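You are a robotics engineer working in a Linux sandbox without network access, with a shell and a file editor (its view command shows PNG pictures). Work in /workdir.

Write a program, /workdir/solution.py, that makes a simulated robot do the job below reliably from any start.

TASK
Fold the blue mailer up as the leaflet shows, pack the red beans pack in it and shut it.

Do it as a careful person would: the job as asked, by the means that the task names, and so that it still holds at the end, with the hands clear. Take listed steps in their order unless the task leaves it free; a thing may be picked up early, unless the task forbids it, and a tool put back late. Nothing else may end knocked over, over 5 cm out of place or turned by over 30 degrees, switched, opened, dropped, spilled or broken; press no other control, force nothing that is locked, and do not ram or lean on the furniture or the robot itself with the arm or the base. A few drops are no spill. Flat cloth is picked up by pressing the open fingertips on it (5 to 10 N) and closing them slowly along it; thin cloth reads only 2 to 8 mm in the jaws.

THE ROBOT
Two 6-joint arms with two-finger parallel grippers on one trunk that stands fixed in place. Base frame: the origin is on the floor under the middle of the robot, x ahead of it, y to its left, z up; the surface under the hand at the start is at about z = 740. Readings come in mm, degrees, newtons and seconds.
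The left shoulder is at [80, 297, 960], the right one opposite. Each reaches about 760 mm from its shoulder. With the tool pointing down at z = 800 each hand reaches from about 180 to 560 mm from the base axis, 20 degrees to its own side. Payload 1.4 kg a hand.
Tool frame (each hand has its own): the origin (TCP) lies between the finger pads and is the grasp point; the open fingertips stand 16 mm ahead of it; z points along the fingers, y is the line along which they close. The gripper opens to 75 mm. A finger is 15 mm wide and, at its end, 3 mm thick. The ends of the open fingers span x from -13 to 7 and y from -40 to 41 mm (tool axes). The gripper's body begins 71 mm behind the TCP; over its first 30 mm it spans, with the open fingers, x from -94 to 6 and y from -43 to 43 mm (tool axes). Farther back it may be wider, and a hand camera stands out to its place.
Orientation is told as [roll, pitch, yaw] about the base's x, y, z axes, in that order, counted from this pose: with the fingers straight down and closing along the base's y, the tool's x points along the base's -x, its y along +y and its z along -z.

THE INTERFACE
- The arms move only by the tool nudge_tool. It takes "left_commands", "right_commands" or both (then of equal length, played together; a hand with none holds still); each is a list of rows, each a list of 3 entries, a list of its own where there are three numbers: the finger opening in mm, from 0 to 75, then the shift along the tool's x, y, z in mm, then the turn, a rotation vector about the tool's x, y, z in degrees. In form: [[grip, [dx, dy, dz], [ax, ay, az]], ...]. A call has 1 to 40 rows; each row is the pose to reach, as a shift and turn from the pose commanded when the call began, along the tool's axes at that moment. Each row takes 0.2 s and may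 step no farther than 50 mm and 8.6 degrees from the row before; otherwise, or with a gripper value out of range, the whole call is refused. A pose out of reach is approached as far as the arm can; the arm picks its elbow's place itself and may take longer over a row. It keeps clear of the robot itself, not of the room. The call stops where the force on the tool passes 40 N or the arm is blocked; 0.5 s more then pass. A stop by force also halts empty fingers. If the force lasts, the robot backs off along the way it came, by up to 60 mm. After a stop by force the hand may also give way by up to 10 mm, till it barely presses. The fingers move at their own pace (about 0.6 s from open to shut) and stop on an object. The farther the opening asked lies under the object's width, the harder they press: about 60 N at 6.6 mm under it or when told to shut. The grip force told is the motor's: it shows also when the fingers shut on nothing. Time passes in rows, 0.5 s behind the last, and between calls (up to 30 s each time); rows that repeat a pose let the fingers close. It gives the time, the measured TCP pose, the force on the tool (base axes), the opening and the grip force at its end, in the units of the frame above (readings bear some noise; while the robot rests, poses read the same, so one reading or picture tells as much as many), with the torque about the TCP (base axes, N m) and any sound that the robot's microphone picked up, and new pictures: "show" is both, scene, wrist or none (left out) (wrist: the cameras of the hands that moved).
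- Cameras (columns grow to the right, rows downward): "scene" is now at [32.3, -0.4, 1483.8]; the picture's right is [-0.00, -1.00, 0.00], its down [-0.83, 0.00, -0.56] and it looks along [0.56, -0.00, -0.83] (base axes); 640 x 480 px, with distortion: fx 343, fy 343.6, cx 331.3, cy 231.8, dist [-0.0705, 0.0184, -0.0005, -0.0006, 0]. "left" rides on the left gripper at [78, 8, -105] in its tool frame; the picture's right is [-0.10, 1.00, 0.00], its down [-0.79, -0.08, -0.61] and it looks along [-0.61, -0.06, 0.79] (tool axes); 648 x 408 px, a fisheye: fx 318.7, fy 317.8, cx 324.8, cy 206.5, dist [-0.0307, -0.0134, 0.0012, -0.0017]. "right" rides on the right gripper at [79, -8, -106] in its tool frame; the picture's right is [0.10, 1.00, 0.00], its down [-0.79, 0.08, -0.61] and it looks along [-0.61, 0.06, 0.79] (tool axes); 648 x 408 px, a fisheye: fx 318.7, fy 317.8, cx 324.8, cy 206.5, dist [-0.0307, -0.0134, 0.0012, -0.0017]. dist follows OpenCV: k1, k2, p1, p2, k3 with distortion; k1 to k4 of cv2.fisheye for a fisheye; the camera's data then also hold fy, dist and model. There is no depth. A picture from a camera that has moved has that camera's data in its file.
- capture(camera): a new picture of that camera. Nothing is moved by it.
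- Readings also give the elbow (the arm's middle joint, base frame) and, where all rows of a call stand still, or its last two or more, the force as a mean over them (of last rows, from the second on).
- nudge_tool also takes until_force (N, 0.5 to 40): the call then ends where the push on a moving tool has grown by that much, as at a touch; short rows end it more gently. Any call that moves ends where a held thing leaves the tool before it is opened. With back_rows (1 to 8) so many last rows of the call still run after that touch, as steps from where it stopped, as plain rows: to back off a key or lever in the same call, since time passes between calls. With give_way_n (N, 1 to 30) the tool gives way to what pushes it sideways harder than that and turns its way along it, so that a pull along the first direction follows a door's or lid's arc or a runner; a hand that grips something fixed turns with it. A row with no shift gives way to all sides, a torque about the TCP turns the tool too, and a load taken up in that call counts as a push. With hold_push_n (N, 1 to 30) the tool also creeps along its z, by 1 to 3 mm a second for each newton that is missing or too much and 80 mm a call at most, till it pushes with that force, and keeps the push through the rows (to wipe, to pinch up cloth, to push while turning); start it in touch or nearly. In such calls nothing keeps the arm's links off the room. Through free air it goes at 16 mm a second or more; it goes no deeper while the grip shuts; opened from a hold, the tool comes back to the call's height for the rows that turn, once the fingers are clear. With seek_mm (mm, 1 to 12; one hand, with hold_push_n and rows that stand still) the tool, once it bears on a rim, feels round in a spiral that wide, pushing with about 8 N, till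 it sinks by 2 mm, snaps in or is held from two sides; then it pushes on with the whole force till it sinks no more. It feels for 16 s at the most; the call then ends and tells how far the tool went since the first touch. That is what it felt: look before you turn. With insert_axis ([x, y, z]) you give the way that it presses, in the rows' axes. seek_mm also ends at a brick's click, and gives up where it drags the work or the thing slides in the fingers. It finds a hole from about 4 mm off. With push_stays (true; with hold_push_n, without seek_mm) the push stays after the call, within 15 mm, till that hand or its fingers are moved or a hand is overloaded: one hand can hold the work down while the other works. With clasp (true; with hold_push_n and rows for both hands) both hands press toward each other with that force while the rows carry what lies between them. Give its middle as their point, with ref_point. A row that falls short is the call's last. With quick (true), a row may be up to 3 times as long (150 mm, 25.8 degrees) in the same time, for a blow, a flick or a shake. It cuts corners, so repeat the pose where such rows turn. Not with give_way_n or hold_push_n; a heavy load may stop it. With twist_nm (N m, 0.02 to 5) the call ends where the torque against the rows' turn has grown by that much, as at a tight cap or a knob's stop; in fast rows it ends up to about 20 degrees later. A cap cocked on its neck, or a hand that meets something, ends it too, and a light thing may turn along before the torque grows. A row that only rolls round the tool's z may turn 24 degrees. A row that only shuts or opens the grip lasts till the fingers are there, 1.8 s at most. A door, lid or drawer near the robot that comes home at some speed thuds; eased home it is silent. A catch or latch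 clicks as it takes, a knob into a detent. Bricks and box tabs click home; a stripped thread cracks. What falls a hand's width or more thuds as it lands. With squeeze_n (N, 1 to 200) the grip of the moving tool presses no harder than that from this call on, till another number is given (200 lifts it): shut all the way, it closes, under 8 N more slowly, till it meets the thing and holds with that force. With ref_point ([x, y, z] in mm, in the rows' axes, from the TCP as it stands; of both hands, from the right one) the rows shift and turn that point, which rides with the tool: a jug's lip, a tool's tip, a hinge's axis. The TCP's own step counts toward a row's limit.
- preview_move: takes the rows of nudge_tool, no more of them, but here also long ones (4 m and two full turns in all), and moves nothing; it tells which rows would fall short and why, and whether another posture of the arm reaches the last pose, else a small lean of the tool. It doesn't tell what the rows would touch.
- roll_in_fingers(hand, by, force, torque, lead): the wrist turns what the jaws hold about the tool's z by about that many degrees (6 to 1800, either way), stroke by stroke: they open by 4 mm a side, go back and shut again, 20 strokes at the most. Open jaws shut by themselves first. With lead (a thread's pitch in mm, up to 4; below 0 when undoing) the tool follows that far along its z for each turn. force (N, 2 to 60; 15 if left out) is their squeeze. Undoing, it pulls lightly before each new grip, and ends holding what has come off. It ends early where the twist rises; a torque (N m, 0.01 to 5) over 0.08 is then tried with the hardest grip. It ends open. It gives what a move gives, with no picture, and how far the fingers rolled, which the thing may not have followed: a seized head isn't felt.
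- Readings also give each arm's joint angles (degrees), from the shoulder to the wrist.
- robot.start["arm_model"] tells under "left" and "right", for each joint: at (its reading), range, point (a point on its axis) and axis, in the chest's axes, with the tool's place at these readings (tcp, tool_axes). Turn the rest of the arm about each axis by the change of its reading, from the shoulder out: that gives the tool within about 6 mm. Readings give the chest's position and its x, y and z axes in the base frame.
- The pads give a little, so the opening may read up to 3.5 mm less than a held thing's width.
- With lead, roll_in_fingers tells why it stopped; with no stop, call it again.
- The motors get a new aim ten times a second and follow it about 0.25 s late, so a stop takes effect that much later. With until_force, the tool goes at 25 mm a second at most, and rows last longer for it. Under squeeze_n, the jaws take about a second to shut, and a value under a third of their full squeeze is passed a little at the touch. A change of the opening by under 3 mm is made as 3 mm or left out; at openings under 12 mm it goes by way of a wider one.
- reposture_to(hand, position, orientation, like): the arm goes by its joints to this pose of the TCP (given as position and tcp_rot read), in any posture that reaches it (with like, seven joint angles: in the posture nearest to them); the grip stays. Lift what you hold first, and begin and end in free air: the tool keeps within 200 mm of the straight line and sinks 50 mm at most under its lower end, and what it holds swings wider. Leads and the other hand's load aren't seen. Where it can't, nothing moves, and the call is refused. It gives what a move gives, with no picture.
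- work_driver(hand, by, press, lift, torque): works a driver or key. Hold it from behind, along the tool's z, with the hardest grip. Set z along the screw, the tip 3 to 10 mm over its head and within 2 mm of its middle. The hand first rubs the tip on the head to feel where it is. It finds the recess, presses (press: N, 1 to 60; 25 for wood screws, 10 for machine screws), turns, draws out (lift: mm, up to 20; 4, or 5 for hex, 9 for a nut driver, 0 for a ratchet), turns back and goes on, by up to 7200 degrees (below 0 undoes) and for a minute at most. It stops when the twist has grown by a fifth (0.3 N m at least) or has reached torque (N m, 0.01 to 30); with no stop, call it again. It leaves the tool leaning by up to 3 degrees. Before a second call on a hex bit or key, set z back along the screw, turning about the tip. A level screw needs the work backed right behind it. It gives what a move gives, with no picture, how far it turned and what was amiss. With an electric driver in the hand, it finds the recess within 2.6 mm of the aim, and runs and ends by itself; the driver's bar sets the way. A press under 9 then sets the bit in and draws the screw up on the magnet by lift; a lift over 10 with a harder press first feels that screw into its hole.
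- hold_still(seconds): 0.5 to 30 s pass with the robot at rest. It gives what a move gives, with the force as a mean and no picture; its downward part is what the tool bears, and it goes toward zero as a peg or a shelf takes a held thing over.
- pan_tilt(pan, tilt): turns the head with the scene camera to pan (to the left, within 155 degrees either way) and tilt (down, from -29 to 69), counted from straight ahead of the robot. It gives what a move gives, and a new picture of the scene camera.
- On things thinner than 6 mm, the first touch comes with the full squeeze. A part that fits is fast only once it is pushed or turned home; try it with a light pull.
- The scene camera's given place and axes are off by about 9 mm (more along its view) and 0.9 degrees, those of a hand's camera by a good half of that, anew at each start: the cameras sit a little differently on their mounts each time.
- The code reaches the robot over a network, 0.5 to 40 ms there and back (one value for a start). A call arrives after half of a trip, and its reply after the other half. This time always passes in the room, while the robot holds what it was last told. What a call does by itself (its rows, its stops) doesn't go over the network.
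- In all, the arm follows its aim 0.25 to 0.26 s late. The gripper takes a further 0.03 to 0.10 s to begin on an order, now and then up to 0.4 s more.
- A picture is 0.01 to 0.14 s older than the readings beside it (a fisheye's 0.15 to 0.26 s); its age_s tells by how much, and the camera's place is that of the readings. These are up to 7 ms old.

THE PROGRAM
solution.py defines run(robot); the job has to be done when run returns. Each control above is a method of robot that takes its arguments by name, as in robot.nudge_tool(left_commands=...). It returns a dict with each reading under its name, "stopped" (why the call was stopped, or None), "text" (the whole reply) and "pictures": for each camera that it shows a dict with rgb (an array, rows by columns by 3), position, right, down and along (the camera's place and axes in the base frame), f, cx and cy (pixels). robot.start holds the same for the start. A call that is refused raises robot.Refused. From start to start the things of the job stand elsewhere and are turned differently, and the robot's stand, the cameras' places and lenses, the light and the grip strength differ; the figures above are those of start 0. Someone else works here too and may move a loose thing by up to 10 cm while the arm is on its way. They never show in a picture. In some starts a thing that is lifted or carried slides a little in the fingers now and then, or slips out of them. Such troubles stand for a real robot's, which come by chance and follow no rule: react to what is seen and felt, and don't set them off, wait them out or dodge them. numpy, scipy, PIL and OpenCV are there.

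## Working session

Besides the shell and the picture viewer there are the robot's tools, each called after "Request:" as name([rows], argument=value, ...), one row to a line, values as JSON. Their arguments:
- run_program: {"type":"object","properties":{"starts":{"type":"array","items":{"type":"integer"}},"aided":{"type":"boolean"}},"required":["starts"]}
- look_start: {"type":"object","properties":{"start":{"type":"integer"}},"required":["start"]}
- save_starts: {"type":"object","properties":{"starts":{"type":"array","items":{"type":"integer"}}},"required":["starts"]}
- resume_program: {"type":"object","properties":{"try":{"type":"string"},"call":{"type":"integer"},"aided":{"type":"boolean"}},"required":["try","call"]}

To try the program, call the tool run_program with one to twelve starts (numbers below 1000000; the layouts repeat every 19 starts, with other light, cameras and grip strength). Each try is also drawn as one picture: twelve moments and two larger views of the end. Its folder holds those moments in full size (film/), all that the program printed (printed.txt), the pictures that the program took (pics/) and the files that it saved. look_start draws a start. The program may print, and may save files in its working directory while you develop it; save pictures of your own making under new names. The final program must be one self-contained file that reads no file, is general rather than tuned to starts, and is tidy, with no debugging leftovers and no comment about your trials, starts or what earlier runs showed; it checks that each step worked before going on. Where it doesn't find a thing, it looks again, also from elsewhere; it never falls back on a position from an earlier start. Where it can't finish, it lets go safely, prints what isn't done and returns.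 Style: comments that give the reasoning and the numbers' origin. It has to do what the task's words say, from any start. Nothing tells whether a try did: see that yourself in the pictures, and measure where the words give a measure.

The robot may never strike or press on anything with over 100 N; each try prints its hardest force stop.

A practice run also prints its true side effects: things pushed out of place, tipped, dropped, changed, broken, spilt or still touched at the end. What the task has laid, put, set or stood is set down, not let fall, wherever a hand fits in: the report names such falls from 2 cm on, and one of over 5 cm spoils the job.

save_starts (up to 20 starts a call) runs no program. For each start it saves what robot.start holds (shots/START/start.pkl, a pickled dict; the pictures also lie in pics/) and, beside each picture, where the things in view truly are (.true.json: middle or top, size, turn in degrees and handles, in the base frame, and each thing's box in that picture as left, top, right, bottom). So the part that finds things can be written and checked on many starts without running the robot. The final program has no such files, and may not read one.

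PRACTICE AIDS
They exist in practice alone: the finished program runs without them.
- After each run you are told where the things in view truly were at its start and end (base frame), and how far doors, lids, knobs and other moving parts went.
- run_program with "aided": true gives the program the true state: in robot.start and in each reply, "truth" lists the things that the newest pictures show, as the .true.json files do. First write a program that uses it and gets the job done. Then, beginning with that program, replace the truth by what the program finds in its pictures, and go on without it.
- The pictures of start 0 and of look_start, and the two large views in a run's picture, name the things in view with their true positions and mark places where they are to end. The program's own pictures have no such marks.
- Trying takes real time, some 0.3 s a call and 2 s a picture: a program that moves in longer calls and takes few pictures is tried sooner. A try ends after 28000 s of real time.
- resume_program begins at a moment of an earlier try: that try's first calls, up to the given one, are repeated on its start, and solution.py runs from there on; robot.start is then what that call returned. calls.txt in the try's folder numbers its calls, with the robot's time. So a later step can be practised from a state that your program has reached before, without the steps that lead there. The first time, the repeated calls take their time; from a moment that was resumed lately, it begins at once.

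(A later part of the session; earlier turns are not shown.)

```bash
cd /workdir/dev && cat src/p1_geometry.py && cat x2.py && cat mk2.py
```

```text
"""Fold the blue mailer up from its flat blank, put the red pack in it and shut it.

Lengths are in mm, angles in degrees and forces in N. A pose is a 4 x 4 matrix. The mailer's frame has its origin on
the table under the middle of the floor, x toward the lid and z up. A hand's "own" coordinates are those of that frame
with y counted toward the hand's side, so that one description of a move serves either hand.
"""
import re

import cv2
import numpy as np
from scipy.ndimage import map_coordinates
from scipy.optimize import least_squares
from scipy.spatial.transform import Rotation


class Trouble(Exception):
    """A step didn't go as planned."""


# ------------------------------------------------------------------------------------------------------------ geometry

EYE = np.eye(4)
DOWN = np.diag([-1., 1., -1.])  # the tool's axes with the fingers straight down


def cs(a):
    return np.cos(np.radians(a)), np.sin(np.radians(a))


def rx(a):
    c, s = cs(a)
    return np.array([[1, 0, 0], [0, c, -s], [0, s, c]])


def ry(a):
    c, s = cs(a)
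    return np.array([[c, 0, s], [0, 1, 0], [-s, 0, c]])


def rz(a):
    c, s = cs(a)
    return np.array([[c, -s, 0], [s, c, 0], [0, 0, 1]])


def T(R=EYE[:3, :3], p=(0, 0, 0)):
    M = EYE.copy()
    M[:3, :3], M[:3, 3] = R, p
    return M


def inv(M):
    return T(M[:3, :3].T, -M[:3, :3].T @ M[:3, 3])


def app(M, points):
    return np.asarray(points, float) @ M[:3, :3].T + M[:3, 3]


def unit(v):
    return v / (np.linalg.norm(v, axis=-1, keepdims=True) + 1e-9)


def exp6(v):
    """The pose with the shift v[:3] and the rotation vector v[3:]."""
    return T(Rotation.from_rotvec(v[3:], degrees=True).as_matrix(), v[:3])


def log6(M):
    return np.r_[M[:3, 3], Rotation.from_matrix(M[:3, :3]).as_rotvec(degrees=True)]


def gap(A, B):
    """Distance and angle between two poses."""
    v = log6(inv(A) @ B)
    return np.array([np.linalg.norm(v[:3]), np.linalg.norm(v[3:])])


def between(A, B, share):
    return A @ exp6(share * log6(inv(A) @ B))


def lerp(x, xs, ys):
    return float(np.interp(x, xs, ys))


TABLE = 740.  # height of the table top


def lying(x, y, yaw):
    """The pose of a thing that lies on the table."""
    return T(rz(yaw), (x, y, TABLE))


def place_of(M):
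    return np.array([M[0, 3], M[1, 3], np.degrees(np.arctan2(M[1, 0], M[0, 0]))])


# ---------------------------------------------------------------------------------------------------------- kinematics

HANDS = ('left', 'right')
OTHER = {'left': 'right', 'right': 'left'}
SIDE = {'left': 1., 'right': -1.}
# Link lengths and joint ranges, as the robot's arm model gives them.
SHOULDER = np.array([60., 300., 960.])
NECK, UPPER, FORE, CRANK, WRIST, HAND, OFFSET = 20., 264., 245., 60., 73.9, 166.4, 44.
LOWEST = np.array([-148., -88, 2, -88, 2, -118])
HIGHEST = np.array([173., 118, 175, 88, 178, 118])
TIP = np.array([.5, 0, 16.])  # the middle between the fingertips, in the tool's frame
PALM = np.array([6, 0, -64.])  # the edge of the gripper's body between the fingers


def links(hand, q):
    """The frames of the six joints and of the tool."""
    s = SIDE[hand]
    steps = [T(rz(-s * q[0]), SHOULDER * (1, s, 1)), T(ry(q[1]), (NECK, 0, 0)), T(ry(q[2]), (0, 0, UPPER)),
             T(ry(q[3]), (-CRANK, 0, FORE)), T(rx(-s * (q[4] - 90)), (0, 0, WRIST)), T(rz(-s * q[5])),
             T(p=(OFFSET, 0, HAND))]
    for i in range(1, 7):
        steps[i] = steps[i - 1] @ steps[i]
    return steps


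def fk(hand, q):
    return links(hand, q)[-1]


def ik(hand, tool):
    """The joint angles for a pose of the tool, with the elbow up; NaN where the arm is too short."""
    s = SIDE[hand]
    wrist = app(tool, (-OFFSET, 0, -HAND)) - SHOULDER * (1, s, 1)
    yaw = np.degrees(np.arctan2(wrist[1], wrist[0]))
    wrist, axes = rz(-yaw) @ wrist, rz(-yaw) @ tool[:3, :3]
    swing = s * np.degrees(np.arcsin(np.clip(axes[1, 2], -1, 1)))
    pitch = np.degrees(np.arctan2(axes[0, 2], axes[2, 2])) % 360
    u, v = wrist[0] - NECK - WRIST * cs(pitch)[1], wrist[2] - WRIST * cs(pitch)[0]
    fore = np.hypot(FORE, CRANK)
    cosine = (u * u + v * v - UPPER ** 2 - fore ** 2) / (2 * UPPER * fore)
    if abs(cosine) > 1:
        return np.full(6, np.nan)
    bend = np.arccos(cosine)
    q2 = np.degrees(np.arctan2(u, v) - np.arctan2(fore * np.sin(bend), UPPER + fore * cosine))
    q3 = np.degrees(bend + np.arctan2(CRANK, FORE))
    roll = (ry(pitch) @ rx(-s * swing)).T @ axes
    return np.array([-s * yaw, q2, q3, pitch - q2 - q3, 90 + swing,
                     -s * np.degrees(np.arctan2(roll[1, 0], roll[0, 0]))])


def room(q):
    """Degrees left to the nearest joint limit."""
    return -99. if np.isnan(q).any() else min((q - LOWEST).min(), (HIGHEST - q).min())


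def torques(hand, q, point, force):
    """The joint torques (N m) that make a force at a point of the tool."""
    frames, s = links(hand, q), SIDE[hand]
    p = app(frames[-1], point)
    return np.array([sign * np.cross(M[:3, axis], p - M[:3, 3]) @ force / 1000
                     for M, axis, sign in zip(frames, (2, 1, 1, 1, 0, 2), (-s, 1, 1, 1, -s, -s))])


def tool_pose(reading, hand):
    turn = Rotation.from_euler('xyz', reading[hand + '_tcp_rot'], degrees=True).as_matrix()
    return T(turn @ DOWN, reading[hand + '_position'])


# ---------------------------------------------------------------------------------------------------------- the mailer

CARD = 2.8  # thickness; the creases turn about the card's middle plane
MID = CARD / 2
# Creases of the blank, measured in pictures from above.
WALL_X, LID_X, TUCK_X = 54.1, 116.9, 221.
EAR_Y, WING_Y, OUTER_Y, TOP_Y, INNER_Y, END_Y = 94.8, 86.8, 98.2, 161.2, 168.1, 228.5


def blank_panels():
    """name: (parent, side of the parent that it hangs on, place of the crease, outline in the flat blank)"""
    def whole(half):
        return half + [(x, -y) for x, y in half[::-1]]

    ear = [(57.5, EAR_Y), (114.2, EAR_Y), (112.9, 119.7), (98.7, 144.4), (61.3, 144.4)]
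    panels = {
        'floor': (None, None, None, whole([(-WALL_X, OUTER_Y), (WALL_X, OUTER_Y)])),
        'front': ('floor', '-x', -WALL_X,
                  whole([(-WALL_X, EAR_Y), (-116.7, EAR_Y), (-116.7, 11), (-113, 9.5), (-108, 5)])),
        'back': ('floor', '+x', WALL_X, whole([(WALL_X, EAR_Y), (LID_X, EAR_Y)])),
        'lid': ('back', '+x', LID_X, whole([(LID_X, WING_Y), (TUCK_X, WING_Y)])),
        'tuck': ('lid', '+x', TUCK_X, whole([(TUCK_X, 82), (258, 81.8), (267.5, 78.7), (274.2, 71.7), (277.5, 62)]))}
    for hand, s in SIDE.items():
        for name, parent, y, outline in (
                ('front ear', 'front', EAR_Y, [(-x, y) for x, y in ear]),
                ('back ear', 'back', EAR_Y, ear),
                ('wing', 'lid', WING_Y, [(119.5, WING_Y), (123.7, 101.8), (130.9, 113.2), (141.7, 124.5),
                                         (163.5, 140.2), (195.5, 140.3), (214.6, WING_Y)]),
                ('outer', 'floor', OUTER_Y, [(-55, OUTER_Y), (-55, TOP_Y), (55, TOP_Y), (55, OUTER_Y)]),
                ('top', hand + ' outer', TOP_Y, [(-52, TOP_Y), (-51, INNER_Y), (51, INNER_Y), (52, TOP_Y)]),
                ('inner', hand + ' top', INNER_Y, [(-51, INNER_Y), (-47.9, END_Y), (47.9, END_Y), (51, INNER_Y)])):
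            panels[hand + ' ' + name] = (parent, '+y' if s > 0 else '-y', s * y, [(a, s * b) for a, b in outline])
    return panels


PANELS = blank_panels()


def panel_frames(fold):
    """For each panel the pose that takes it from the flat blank to its place at these crease angles."""
    frames = {}
    for name, (parent, side, where, _) in PANELS.items():
        if parent is None:
            frames[name] = EYE
            continue
        a = fold.get(name, 0.) * (1 if side[0] == '+' else -1)
        R, p = (ry(-a), np.array([where, 0, MID])) if side[1] == 'x' else (rx(a), np.array([0, where, MID]))
        frames[name] = frames[parent] @ T(R, p - R @ p)
    return frames


def go_home(job):
    for h in HANDS: job.way_back[h] = job.way_back[h] or job.lift_off(h, 100 if job.arms.way(h)[2].any() else 0)
    job.withdraw(*HANDS, rest=2, show='both')
def look(job, home=True):
    if home: go_home(job)
    else: job.move({'left': job.home('left')}, rest=2, show='both')
    job.frame = job.D @ lying(*true_place(job.arms.reading)); job.fold.update(TRUTH); say('LOOK', place_of(job.frame)); job.arms.resync() if home else None
def begin(job):
    prepare(job); job.D = job.frame @ inv(lying(*true_place(job.arms.reading))); say('frame', place_of(job.frame), 'true', true_place(job.arms.reading), 'sightings', len(job.calibration.sightings)); go_home(job)
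def curls(job, hand): curl(job, hand); look(job)
def walls(job):
    tilt_floor(job); fold_front(job); under_lid(job); look(job, False); hold_flap(job); overbend_back(job); overbend_front(job); look(job)
def moved(job): shift(job, BOX_PLACE); look(job)
def ears(job, hand):
    hold_floor(job, OTHER[hand], 18); fold_back_ear(job, hand); fold_front_ear(job, hand); look(job)
def roll(job, hand):
    hold_floor(job, OTHER[hand], 18)
    roll_flap(job, hand, 36 if hand == 'left' else 12)
    if hand == 'left': right_back_wall(job, hand); right_front_wall(job, hand)
    look(job)
def side(job, hand):
    hold_floor(job, OTHER[hand], 25); stand_flap(job, hand); lock_flap(job, hand); look(job)
def pack(job): load_pack(job); look(job)
def wing(job, hand): fold_wing(job, hand); look(job)
def tuck(job): fold_tuck(job); look(job)
def shut(job): shut_lid(job); look(job)
def lean(job): open_lid(job); look(job)
STEPS = [(begin,), (curls, 'right'), (curls, 'left'), (walls,), (moved,), (ears, 'left'), (ears, 'right'), (roll, 'left'), (side, 'left'), (roll, 'right'), (side, 'right'), (lean,), (pack,), (wing, 'left'), (wing, 'right'), (tuck,), (shut,)]
def check(job, name, h=''):
    f = lambda k: job.fold.get((h + ' ' + k).strip(), 0)
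    ok = {'curls': lambda: f('inner') > max(7, f('top')), 'walls': lambda: min(f('front'), f('back')) > 78, 'ears': lambda: min(f('front ear'), f('back ear')) > 75,
          'roll': lambda: f('inner') > 70, 'side': lambda: f('top') > 75 and f('outer') > 85, 'wing': lambda: f('wing') > 75, 'tuck': lambda: f('tuck') > 35, 'shut': lambda: f('lid') > 85,
          'pack': lambda: np.linalg.norm(np.array(things(job.arms.reading)['red beans pack']['centre'][:2]) - true_place(job.arms.reading)[:2]) < 15}.get(name, lambda: True)()
    if not ok: raise Trouble('check ' + name + ' ' + h)
def work(robot):
    job = Job(robot)
    if RESUME: TRUTH.update(job.fold); look(job)
    for i in range(getattr(job, 'stage', -1) + 1, len(STEPS)):
        job.stage = i; say('==', STEPS[i][0].__name__, *STEPS[i][1:]); STEPS[i][0](job, *STEPS[i][1:]); check(job, STEPS[i][0].__name__, *STEPS[i][1:])
import sys, pickle, glob
# mk2.py exp.py [run call]
res = None
if len(sys.argv) > 2:
    L = pickle.load(open(glob.glob('/workdir/runs/%03d_start%s/log.pkl' % (int(sys.argv[2].split('_')[0]), sys.argv[2].split('_')[1]))[0], 'rb')); d = [x for x in L if x['n'] == int(sys.argv[3])][-1]
    res = pickle.dumps((d['n'], d['state']))
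src = ''.join(open(f).read() for f in sorted(glob.glob('/workdir/dev/src/p[0-9]*.py')))
if sys.argv[1] != 'final': src += '_run = globals().get("run")\n' + open('/workdir/dev/hooks.py').read() + open('/workdir/dev/' + sys.argv[1]).read() + '\nRESUME = %r\n' % res
compile(src, 's', 'exec'); open('/workdir/solution.py', 'w').write(src)
```

```bash
cd /workdir/dev && cat src/p4_arms.py src/p5_job.py
```

```text
# ---------------------------------------------------------------------------------------------------------------- arms
# The joints are soft: a hand pushes with a force if it is commanded as far beyond its place as that force bends them.
# So a waypoint is a pose of the fingertips' middle, an opening and the force that the hand is to push with there.

STIFFNESS = np.array([80., 80, 80, 10, 10, 10])  # N m a radian, from how far the joints give under a known push
FRICTION = np.array([.22, .7, .6, .42, .42, .38])  # degrees that each joint stays behind its command, as read
NO_FORCE = np.zeros(3)


class Arm:
    def __init__(self, hand, reading, calibration):
        self.hand, self.calibration = hand, calibration
        self.command = tool_pose(reading, hand)  # what the robot counts its rows from
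        self.command_known = True
        self.direction = np.zeros(6)  # the way each joint last moved, which tells how its friction holds it
        self.contact = TIP  # the point of the tool where forces act
        self.way = (self.tips(reading), min(reading[hand + '_opening'], 75.), NO_FORCE)

    def tips(self, reading):
        """Where the fingertips truly are."""
        return self.calibration.tool(self.hand, ik(self.hand, tool_pose(reading, self.hand))) @ T(p=TIP)

    def joints(self, tips):
        return ik(self.hand, T(p=-self.calibration.shoulders[self.hand]) @ tips @ T(p=-TIP))

    def bent(self, way):
        """The joint commands that make a waypoint's pose and force, but for friction."""
        q = self.joints(way[0])
        bend = np.degrees(torques(self.hand, q, self.contact, way[2]) / STIFFNESS)
        return q - self.calibration.joints[self.hand] + bend

    def room(self, way):
        return min(room(self.bent(way)), room(self.joints(way[0])))

    def step_to(self, way):
        """The tool pose to command for the next waypoint."""
        self.direction = np.clip(self.direction + (self.joints(way[0]) - self.joints(self.way[0])) / .15, -1, 1)
        self.way = way
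        return fk(self.hand, self.bent(way) + FRICTION * self.direction)


def blend(a, b, share):
    return between(a[0], b[0], share), a[1] + (b[1] - a[1]) * share, a[2] + (b[2] - a[2]) * share


def raised(way, height):
    return T(p=(0, 0, height)) @ way[0], way[1], way[2]


def forceless(way):
    return way[0], way[1], NO_FORCE


def opened(way, opening):
    return way[0], opening, way[2]


class Arms:
    """Both arms, moved by waypoints."""

    ROW = np.array([49., 8.4])  # the longest step of a row

    def __init__(self, robot, calibration):
        self.robot, self.reading, self.clicks = robot, robot.start, 0
        self.arm = {hand: Arm(hand, self.reading, calibration) for hand in HANDS}

    def call(self, name, **arguments):
        try:
            reply = getattr(self.robot, name)(**arguments)
        except self.robot.Refused as refusal:
            raise Trouble(f'{name} was refused: {refusal}')
        self.reading = {**self.reading, 'stopped': None, 'pictures': {}, **reply}
        self.clicks += str(reply.get('heard')).count('click')
        return self.reading

    def shots(self):
        """The pictures that came with the last reply."""
        return [Shot(camera, picture, self.reading) for camera, picture in self.reading['pictures'].items()]

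    def capture(self, camera):
        return Shot(camera, self.call('capture', camera=camera)['pictures'][camera], self.reading)

    def wait(self, seconds):
        self.call('hold_still', seconds=seconds)

    def way(self, hand):
        return self.arm[hand].way

    def tips(self, hand):
        return self.arm[hand].tips(self.reading)

    def lag(self, hand):
        """From the fingertips to their waypoint."""
        return (self.way(hand)[0] - self.tips(hand))[:3, 3]

    def opening(self, hand):
        return self.reading[hand + '_opening']

    def jaws(self, hand, opening, squeeze=200):
        """Open or shut a hand where it is, and wait for the fingers. Gives the opening that they come to."""
        self.move({hand: [opened(self.way(hand), opening)]}, rest=2 if squeeze == 200 else 5, squeeze_n=squeeze)
        return self.opening(hand)

    def resync(self):
        """After a stop the robot counts from a pose that it doesn't tell. Name one anew, in free air."""
        for hand, arm in self.arm.items():
            if not arm.command_known:
                turn = Rotation.from_matrix(arm.command[:3, :3] @ DOWN).as_euler('xyz', degrees=True)
                self.call('reposture_to', hand=hand, position=arm.command[:3, 3].tolist(), orientation=turn.tolist())
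                arm.command_known = True

    def move(self, ways, step=35., rest=0, **options):
        """Take the hands through their lists of waypoints, in step, and stay for rest rows at the last ones."""
        longest = max(map(len, ways.values()))
        ways = {hand: [self.way(hand)] + w + w[-1:] * (longest - len(w)) for hand, w in ways.items()}
        path = []
        for i in range(longest):
            # At most step mm, 7 degrees and 4 N a row, so that the soft joints keep up.
            count = int(max(max(*gap(w[i][0], w[i + 1][0]) / (step, 7), np.linalg.norm(w[i + 1][2] - w[i][2]) / 4)
                            for w in ways.values())) + 1
            path += [{hand: blend(w[i], w[i + 1], k / count) for hand, w in ways.items()} for k in range(1, count + 1)]
        for hand in ways:
            if min(self.arm[hand].room(point[hand]) for point in path) < 1.5:
                raise Trouble(f"the {hand} hand can't reach")
        rows = [{hand: (self.arm[hand].step_to(way), way[1]) for hand, way in point.items()} for point in path]
        self.play(rows + rows[-1:] * rest, options)

    def play(self, rows, options):
        """Send rows, each a tool pose and an opening by hand, in as few calls as will do."""
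        for _ in range(20):
            short, last = [], {hand: self.arm[hand].command for hand in rows[0]}
            for row in rows:
                count = int(max((gap(last[hand], row[hand][0]) / self.ROW).max() for hand in row)) + 1
                short += [{hand: (between(last[hand], pose, k / count), opening)
                           for hand, (pose, opening) in row.items()} for k in range(1, count + 1)]
                last = {hand: pose for hand, (pose, _) in row.items()}
            sent, rows = short[:40], short[40:]
            arguments = {k: v for k, v in options.items() if k != 'show' or not rows}
            for hand in last:
                steps = [log6(inv(self.arm[hand].command) @ row[hand][0]) for row in sent]
                arguments[hand + '_commands'] = [[min(float(row[hand][1]), 75.), v[:3].tolist(), v[3:].tolist()]
                                                 for row, v in zip(sent, steps)]
            reply = self.call('nudge_tool', **arguments)
            for hand in last:
                self.arm[hand].command = sent[-1][hand][0]
            why = reply['stopped'] or ('a row fell short' if 'short by' in reply['text'] else None)
            if why:
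                held = {hand: (arm.command, arm.way[1]) for hand, arm in self.arm.items()}
                for hand, arm in self.arm.items():
                    arm.command, arm.command_known = tool_pose(reply, hand), False
                if 'left the tool' not in why:
                    for arm in self.arm.values():
                        arm.way = (arm.tips(reply), arm.way[1], NO_FORCE)
                    raise Trouble(why)
                # Card that gives way between the jaws counts as lost. Go on; the steps check their grips themselves.
                rows = [{**held, **row} for row in short[max(int(re.search(r'row (\d+)', why)[1]) - 1, 0):]]
            if not rows:
                return
        raise Trouble('the move is stopped again and again')


# ------------------------------------------------------------------------------------------------------------- the job

MIRROR = np.diag([1., -1, 1, 1])
# Where the work is done: between the beam in front of the robot and the limit of its wrists, to about 10 mm.
FLAT_PLACE, BOX_PLACE = lying(332, 54, 0), lying(379, 55, 0)


def posture(p, turn=0, lean=(0, 0)):
    """A left hand's fingertips at p. At turn 0 the jaws close along y and the camera is toward the robot; at 90 they
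    close along x and the camera is outward. lean tips the hand's top toward +x and +y."""
    return T(Rotation.from_rotvec((-lean[1], lean[0], 0), degrees=True).as_matrix() @ rz(-turn) @ DOWN, p)


def waypoint(frame, hand, p, turn=0, lean=(0, 0), opening=0, pad=0, force=NO_FORCE, on=EYE):
    """A waypoint from a hand's own coordinates in a frame. With pad 1 or -1, p is the tip of the finger that is
    outward or inward at turn 0. on places the posture within the frame."""
    M = on @ posture(p, turn, lean) @ T(p=(0, -pad * opening / 2, 0))
    return (frame @ (M if hand == 'left' else MIRROR @ M @ MIRROR), opening,
            frame[:3, :3] @ (np.array(force, float) * (1, SIDE[hand], 1)))


def pressing(way, newtons, above):
    """Come down on a waypoint from above and press there."""
    return [raised(way, above), raised(way, 6)] + [(way[0], way[1], np.array([0, 0, -f])) for f in (2, newtons)]


class Job:
    """The robot, and what is known of the mailer: its frame and the angles of its creases."""

    def __init__(self, robot):
        self.calibration = Calibration()
        self.arms = Arms(robot, self.calibration)
        self.move = self.arms.move
        self.frame, self.fold = EYE, {}
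        self.way_back = {hand: [] for hand in HANDS}  # how a hand that holds the mailer down came there

    def at(self, hand, *posture_, **details):
        return waypoint(self.frame, hand, *posture_, **details)

    def own(self, hand, force):
        return self.at(hand, NO_FORCE, force=force)[2]

    def hold(self, hand, *posture_, newtons, above):
        return pressing(self.at(hand, *posture_), newtons, above)

    def press_down(self, hand, ways, newtons):
        """Take a hand along waypoints and press at the last one."""
        self.move({hand: ways[:-1] + [(*ways[-1][:2], np.array([0, 0, -f])) for f in (2, newtons)]})
        self.way_back[hand] = ways[::-1]

    def withdraw(self, *hands, **options):
        self.move({hand: self.way_back[hand] + self.home(hand) for hand in hands}, **options)
        self.way_back.update({hand: [] for hand in hands})

    def lift_off(self, hand, distance=100):
        """Stop pushing and draw back along the fingers, through the room that they take up already."""
        pose, opening, _ = self.arms.way(hand)
        return [(pose @ T(p=(0, 0, -d)), opening, NO_FORCE) for d in (0, distance)]

    def home(self, hand):
        """Beside the mailer, clear of it, with the hand's camera on it."""
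        return [self.at(hand, (-25, 190, 155), 75, (-12, 10), 75)]

    def aside(self, hand):
        """High up, and out of the head camera's way."""
        return [waypoint(lying(0, 0, 0), hand, (270, 420, 210), 0, (0, 0), 75)]


# ------------------------------------------------------------------------------- getting to know the arms and the blank

# Postures like those of the work, from which a hand's camera sees the blank. The first ones keep well above the table,
# since the hands may then be some centimetres off.
FIRST_VIEWS = [((-50, 170, 140), 45, (-15, 15), 75), ((-40, 130, 120), 0, (10, 15), 75),
               ((10, 220, 120), 0, (5, 38), 75), ((40, 170, 120), 90, (0, 10), 75)]
CLOSE_VIEWS = [((-40, 150, 50), -15, (0, 25), 75), ((-10, 220, 50), 10, (-15, 5), 50),
               ((-20, 130, 70), 90, (-15, 30), 25), ((70, 130, 90), 110, (5, 0), 25)]


def scan(job):
    """Find the flat blank with the head camera, the hands out of its way."""
    for pan, tilt in ((8, 62), (35, 55), (-20, 55), (8, 40)):
        job.move({hand: job.aside(hand) for hand in HANDS})
        job.arms.call('pan_tilt', pan=pan, tilt=tilt)
        shot, = job.arms.shots()
        if note_blank(job, shot):
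            return
    raise Trouble("the flat mailer isn't to be seen")


def note_blank(job, shot):
    """Take the flat blank's place from a picture of the head camera."""
    calibration = job.calibration
    rough = find_blank(shot, calibration.camera(shot))
    if rough is None:
        return False
    calibration.places.append(place_of(rough))
    found = calibration.add(shot)
    job.frame = calibration.blank()
    return found


def survey(job, views):
    """Look at the blank from several postures of both hands, which tells how the arms and cameras truly stand."""
    calibration = job.calibration
    for _ in range(3):
        before, earlier = job.frame, len(calibration.sightings)
        x, y, _ = place_of(job.frame)
        for view in views:
            # A blank that lies far out is seen from as near as the hands come with ease.
            centres = {hand: lying(np.clip(x, 310, 360), s * np.clip(s * y, -140, 90), 0) for hand, s in SIDE.items()}
            job.move({hand: [waypoint(centres[hand], hand, *view)] for hand in HANDS}, rest=2, show='wrist')
            for shot in job.arms.shots():
                calibration.add(shot)
        job.frame = calibration.blank()
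        job.move({hand: job.lift_off(hand, 40) + job.aside(hand) for hand in HANDS}, show='scene')
        before, later = job.frame, len(calibration.sightings)
        if not note_blank(job, job.arms.shots()[0]):
            scan(job)
        if (gap(before, job.frame) < (3, 1)).all() and later - earlier >= len(views):
            return
        del calibration.sightings[earlier:later]  # the blank was moved meanwhile
        calibration.solve()
        job.frame = calibration.blank()
    raise Trouble("the hands' cameras don't find the mailer")


# Where a hand may press, and how it leans: one of these is in its reach all the way and clear of the robot's beam.
SLIDE_SPOTS = [(20, 130, 0, 10), (20, 130, -10, 20), (20, 200, -10, 20), (20, 200, -15, 35), (20, 200, -20, 45),
               (85, 125, 0, 10), (85, 125, -10, 25), (85, 125, -15, 40), (175, 120, -10, 25), (175, 120, -20, 40)]


def slide(job, target):
    """Press two fingertips on the flat blank and draw it toward a place."""
    move = place_of(target) - place_of(job.frame)
    move[2] = np.clip((move[2] + 180) % 360 - 180, -40, 40)
    end = lying(*(place_of(job.frame) + move))
    ways = {}
    for hand in HANDS:
        options = []
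        for x, y, *lean in SLIDE_SPOTS:
            start, goal = (app(frame, (x, SIDE[hand] * y, CARD)) for frame in (job.frame, end))
            first = waypoint(T(p=start), hand, NO_FORCE, 45, lean)
            # The fingers hold the card (friction 0.65) better than the table does (0.35, which the pull has to make up for).
            pull = 9 * (.45 * (goal - start) / max(np.linalg.norm(goal - start), 8) - (0, 0, 1))
            option = [(first[0], 0, pull), (T(p=goal - start) @ first[0], 0, pull)]
            least = min(map(job.arms.arm[hand].room, option + [raised(forceless(first), 80)]))
            options.append((min(least, 12, (start[0] - 270) / 2), option))
        ways[hand] = max(options, key=lambda o: o[0])[1]
    job.move({hand: [raised(forceless(w[0]), 80)] for hand, w in ways.items()})
    job.move({hand: pressing(forceless(w[0]), 9, 30) for hand, w in ways.items()})
    job.move(ways, step=14, rest=1)
    for _ in range(2):
        lags = {hand: job.arms.lag(hand) - job.arms.way(hand)[0][:3, 3] + ways[hand][1][0][:3, 3] for hand in HANDS}
        if max(np.linalg.norm(lag[:2]) for lag in lags.values()) > 4:
            job.move({hand: [(T(p=lag * (1, 1, 0)) @ job.arms.way(hand)[0], 0, ways[hand][1][2])]
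                      for hand, lag in lags.items()}, rest=1)
    job.move({hand: [(job.arms.way(hand)[0], 0, w[1][2] * k) for k in (.6, .3, 0)] + job.lift_off(hand, 80)[1:]
              for hand, w in ways.items()})


def bring_blank(job):
    for _ in range(6):
        if (abs(place_of(inv(FLAT_PLACE) @ job.frame)) < (8, 14, 4)).all():
            return
        slide(job, FLAT_PLACE)
        job.move({hand: job.aside(hand) for hand in HANDS}, show='scene')
        if not note_blank(job, job.arms.shots()[0]):
            scan(job)
    raise Trouble("the flat mailer doesn't slide to where both hands reach it")


# ------------------------------------------------------------------------------------------------------------ the pack

GRIP_HEIGHT = 16.  # of the fingertips over the pack's bottom: high enough for the fingers to clear the mailer's walls
PACK_WEIGHT = np.array([0, 0, 2.5])  # 8 oz, by its label


def see_pack(job):
    """Find the pack on the table: with the head camera, else from above with the right hand's."""
    job.move({hand: job.aside(hand) for hand in HANDS})
    for spot in (None, (300, 150), (380, 280), (260, 330), (300, 0)):
        if spot:
            job.move({'right': [waypoint(lying(0, 0, 0), 'right', (*spot, 230), 0, (0, 10), 75)]}, rest=2)
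        shot = job.arms.capture('right' if spot else 'scene')
        found = find_pack(shot, job.calibration.camera(shot))
        if found:
            return found
    raise Trouble("the pack isn't to be seen")


def choose_grip(job, pack, goals, upright):
    """How the right hand takes the pack so that it can also set it down at one of the goals: the pose of the
    fingertips in the pack's frame, and that goal. upright is the weight given to keeping the hand so."""
    arm, options = job.arms.arm['right'], []
    for turn in (0, 180):
        for along in range(-40, 41, 8):
            for across in (0, -6, 6):  # the pads bear a little slant
                grip = posture((np.sign(along) * max(abs(along) - 16, 0) / 2, 0, GRIP_HEIGHT), turn, (along, across))
                for goal in goals:
                    least = min(arm.room((T(p=(0, 0, z)) @ frame @ grip, 0, NO_FORCE))
                                for frame, z in ((pack, 0), (pack, 70), (goal, 0), (goal, 80)))
                    options.append((min(least, 10) - abs(along) * (.08 + upright) - abs(across) / 2, grip, goal))
    return max(options, key=lambda o: o[0])[1:]


def take_pack(job, pack, size, goals, upright):
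    """Grip the pack across its width, after a look from close above. Gives the grip, the goal and the pack's pose."""
    for _ in range(4):
        grip, goal = choose_grip(job, pack, goals, upright)
        way = (pack @ grip, 75, NO_FORCE)
        job.move({'right': [raised(way, 70)]}, rest=2, show='wrist')
        shot, = job.arms.shots()
        before, (pack, size) = pack, find_pack(shot, job.calibration.camera(shot)) or see_pack(job)
        if (pack[:3, 0] @ before[:3, 0]) < 0:
            pack = pack @ T(rz(180))
        if (gap(before, pack) < (10, 6)).all() and np.linalg.norm(job.arms.tips('right')[:2, 3] - way[0][:2, 3]) < 15:
            break
    way = (pack @ grip, 75, NO_FORCE)
    job.move({'right': [raised(way, 40), way]}, rest=1)
    if abs(job.arms.jaws('right', 0, 12) - size[1] + 1) > 4:  # a light carton: a few times its weight, no more
        job.arms.jaws('right', 75)
        job.move({'right': [raised(way, 70)]})
        raise Trouble('the fingers missed the pack')
    return grip, goal, pack


def park_pack(job):
    """Set the pack down behind the right flap's place: clear of the blank and the hands, and easy to take again."""
    goals = [lying(510, -220, turn) for turn in (0, 180)]
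    for _ in range(4):
        pack, size = see_pack(job)
        if any((gap(pack, goal) < (25, 15)).all() for goal in goals):
            return
        try:
            grip, goal, pack = take_pack(job, pack, size, goals, 0)
        except Trouble:
            continue
        # Carried just off the table, so that it can't fall if it slips.
        carried = [(T(p=(0, 0, 9)) @ frame @ grip, 0, PACK_WEIGHT) for frame in (pack, goal)]
        down = (goal @ grip, 0, NO_FORCE)
        job.move({'right': carried + [down]}, step=25, rest=1)
        job.arms.jaws('right', 75)
        job.move({'right': [raised(opened(down, 75), 80)]})
        job.arms.resync()
    raise Trouble("the pack can't be put out of the way")


def load_pack(job):
    """Carry the pack over the side wall and set it down on the mailer's floor."""
    goals = [job.frame @ T(rz(turn), (-3, 0, CARD)) for turn in (90, -90)]
    grip, goal, pack = take_pack(job, *see_pack(job), goals, .25)
    width = job.arms.opening('right')

    def over(frame, height, x=0, y=0):
        return T(p=job.frame[:3, :3] @ (x, y, height)) @ frame @ grip, 0, PACK_WEIGHT

    # Just off the table till it is beside the mailer, and well in front of the lid's wing.
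    job.move({'right': [over(pack, 10), over(goal, 8, -20, -260), over(goal, 8, -20, -200)]}, step=30)
    job.move({'right': [over(goal, 84, -20, -195), over(goal, 84, -15, -110), over(goal, 82, -5)]})
    down = goal @ grip
    job.move({'right': [over(goal, 32), over(goal, 4), (down, 0, -PACK_WEIGHT / 2)]}, step=20, rest=1)
    job.arms.jaws('right', width + 8)
    job.move({'right': [(over(goal, z, x)[0], width + 8, NO_FORCE) for z, x in ((42, 0), (82, -7))]})


def prepare(job):
    """Get to know the arms, and bring the blank to where both hands reach all of it."""
    scan(job)
    survey(job, FIRST_VIEWS)
    park_pack(job)
    bring_blank(job)
    survey(job, CLOSE_VIEWS)
```

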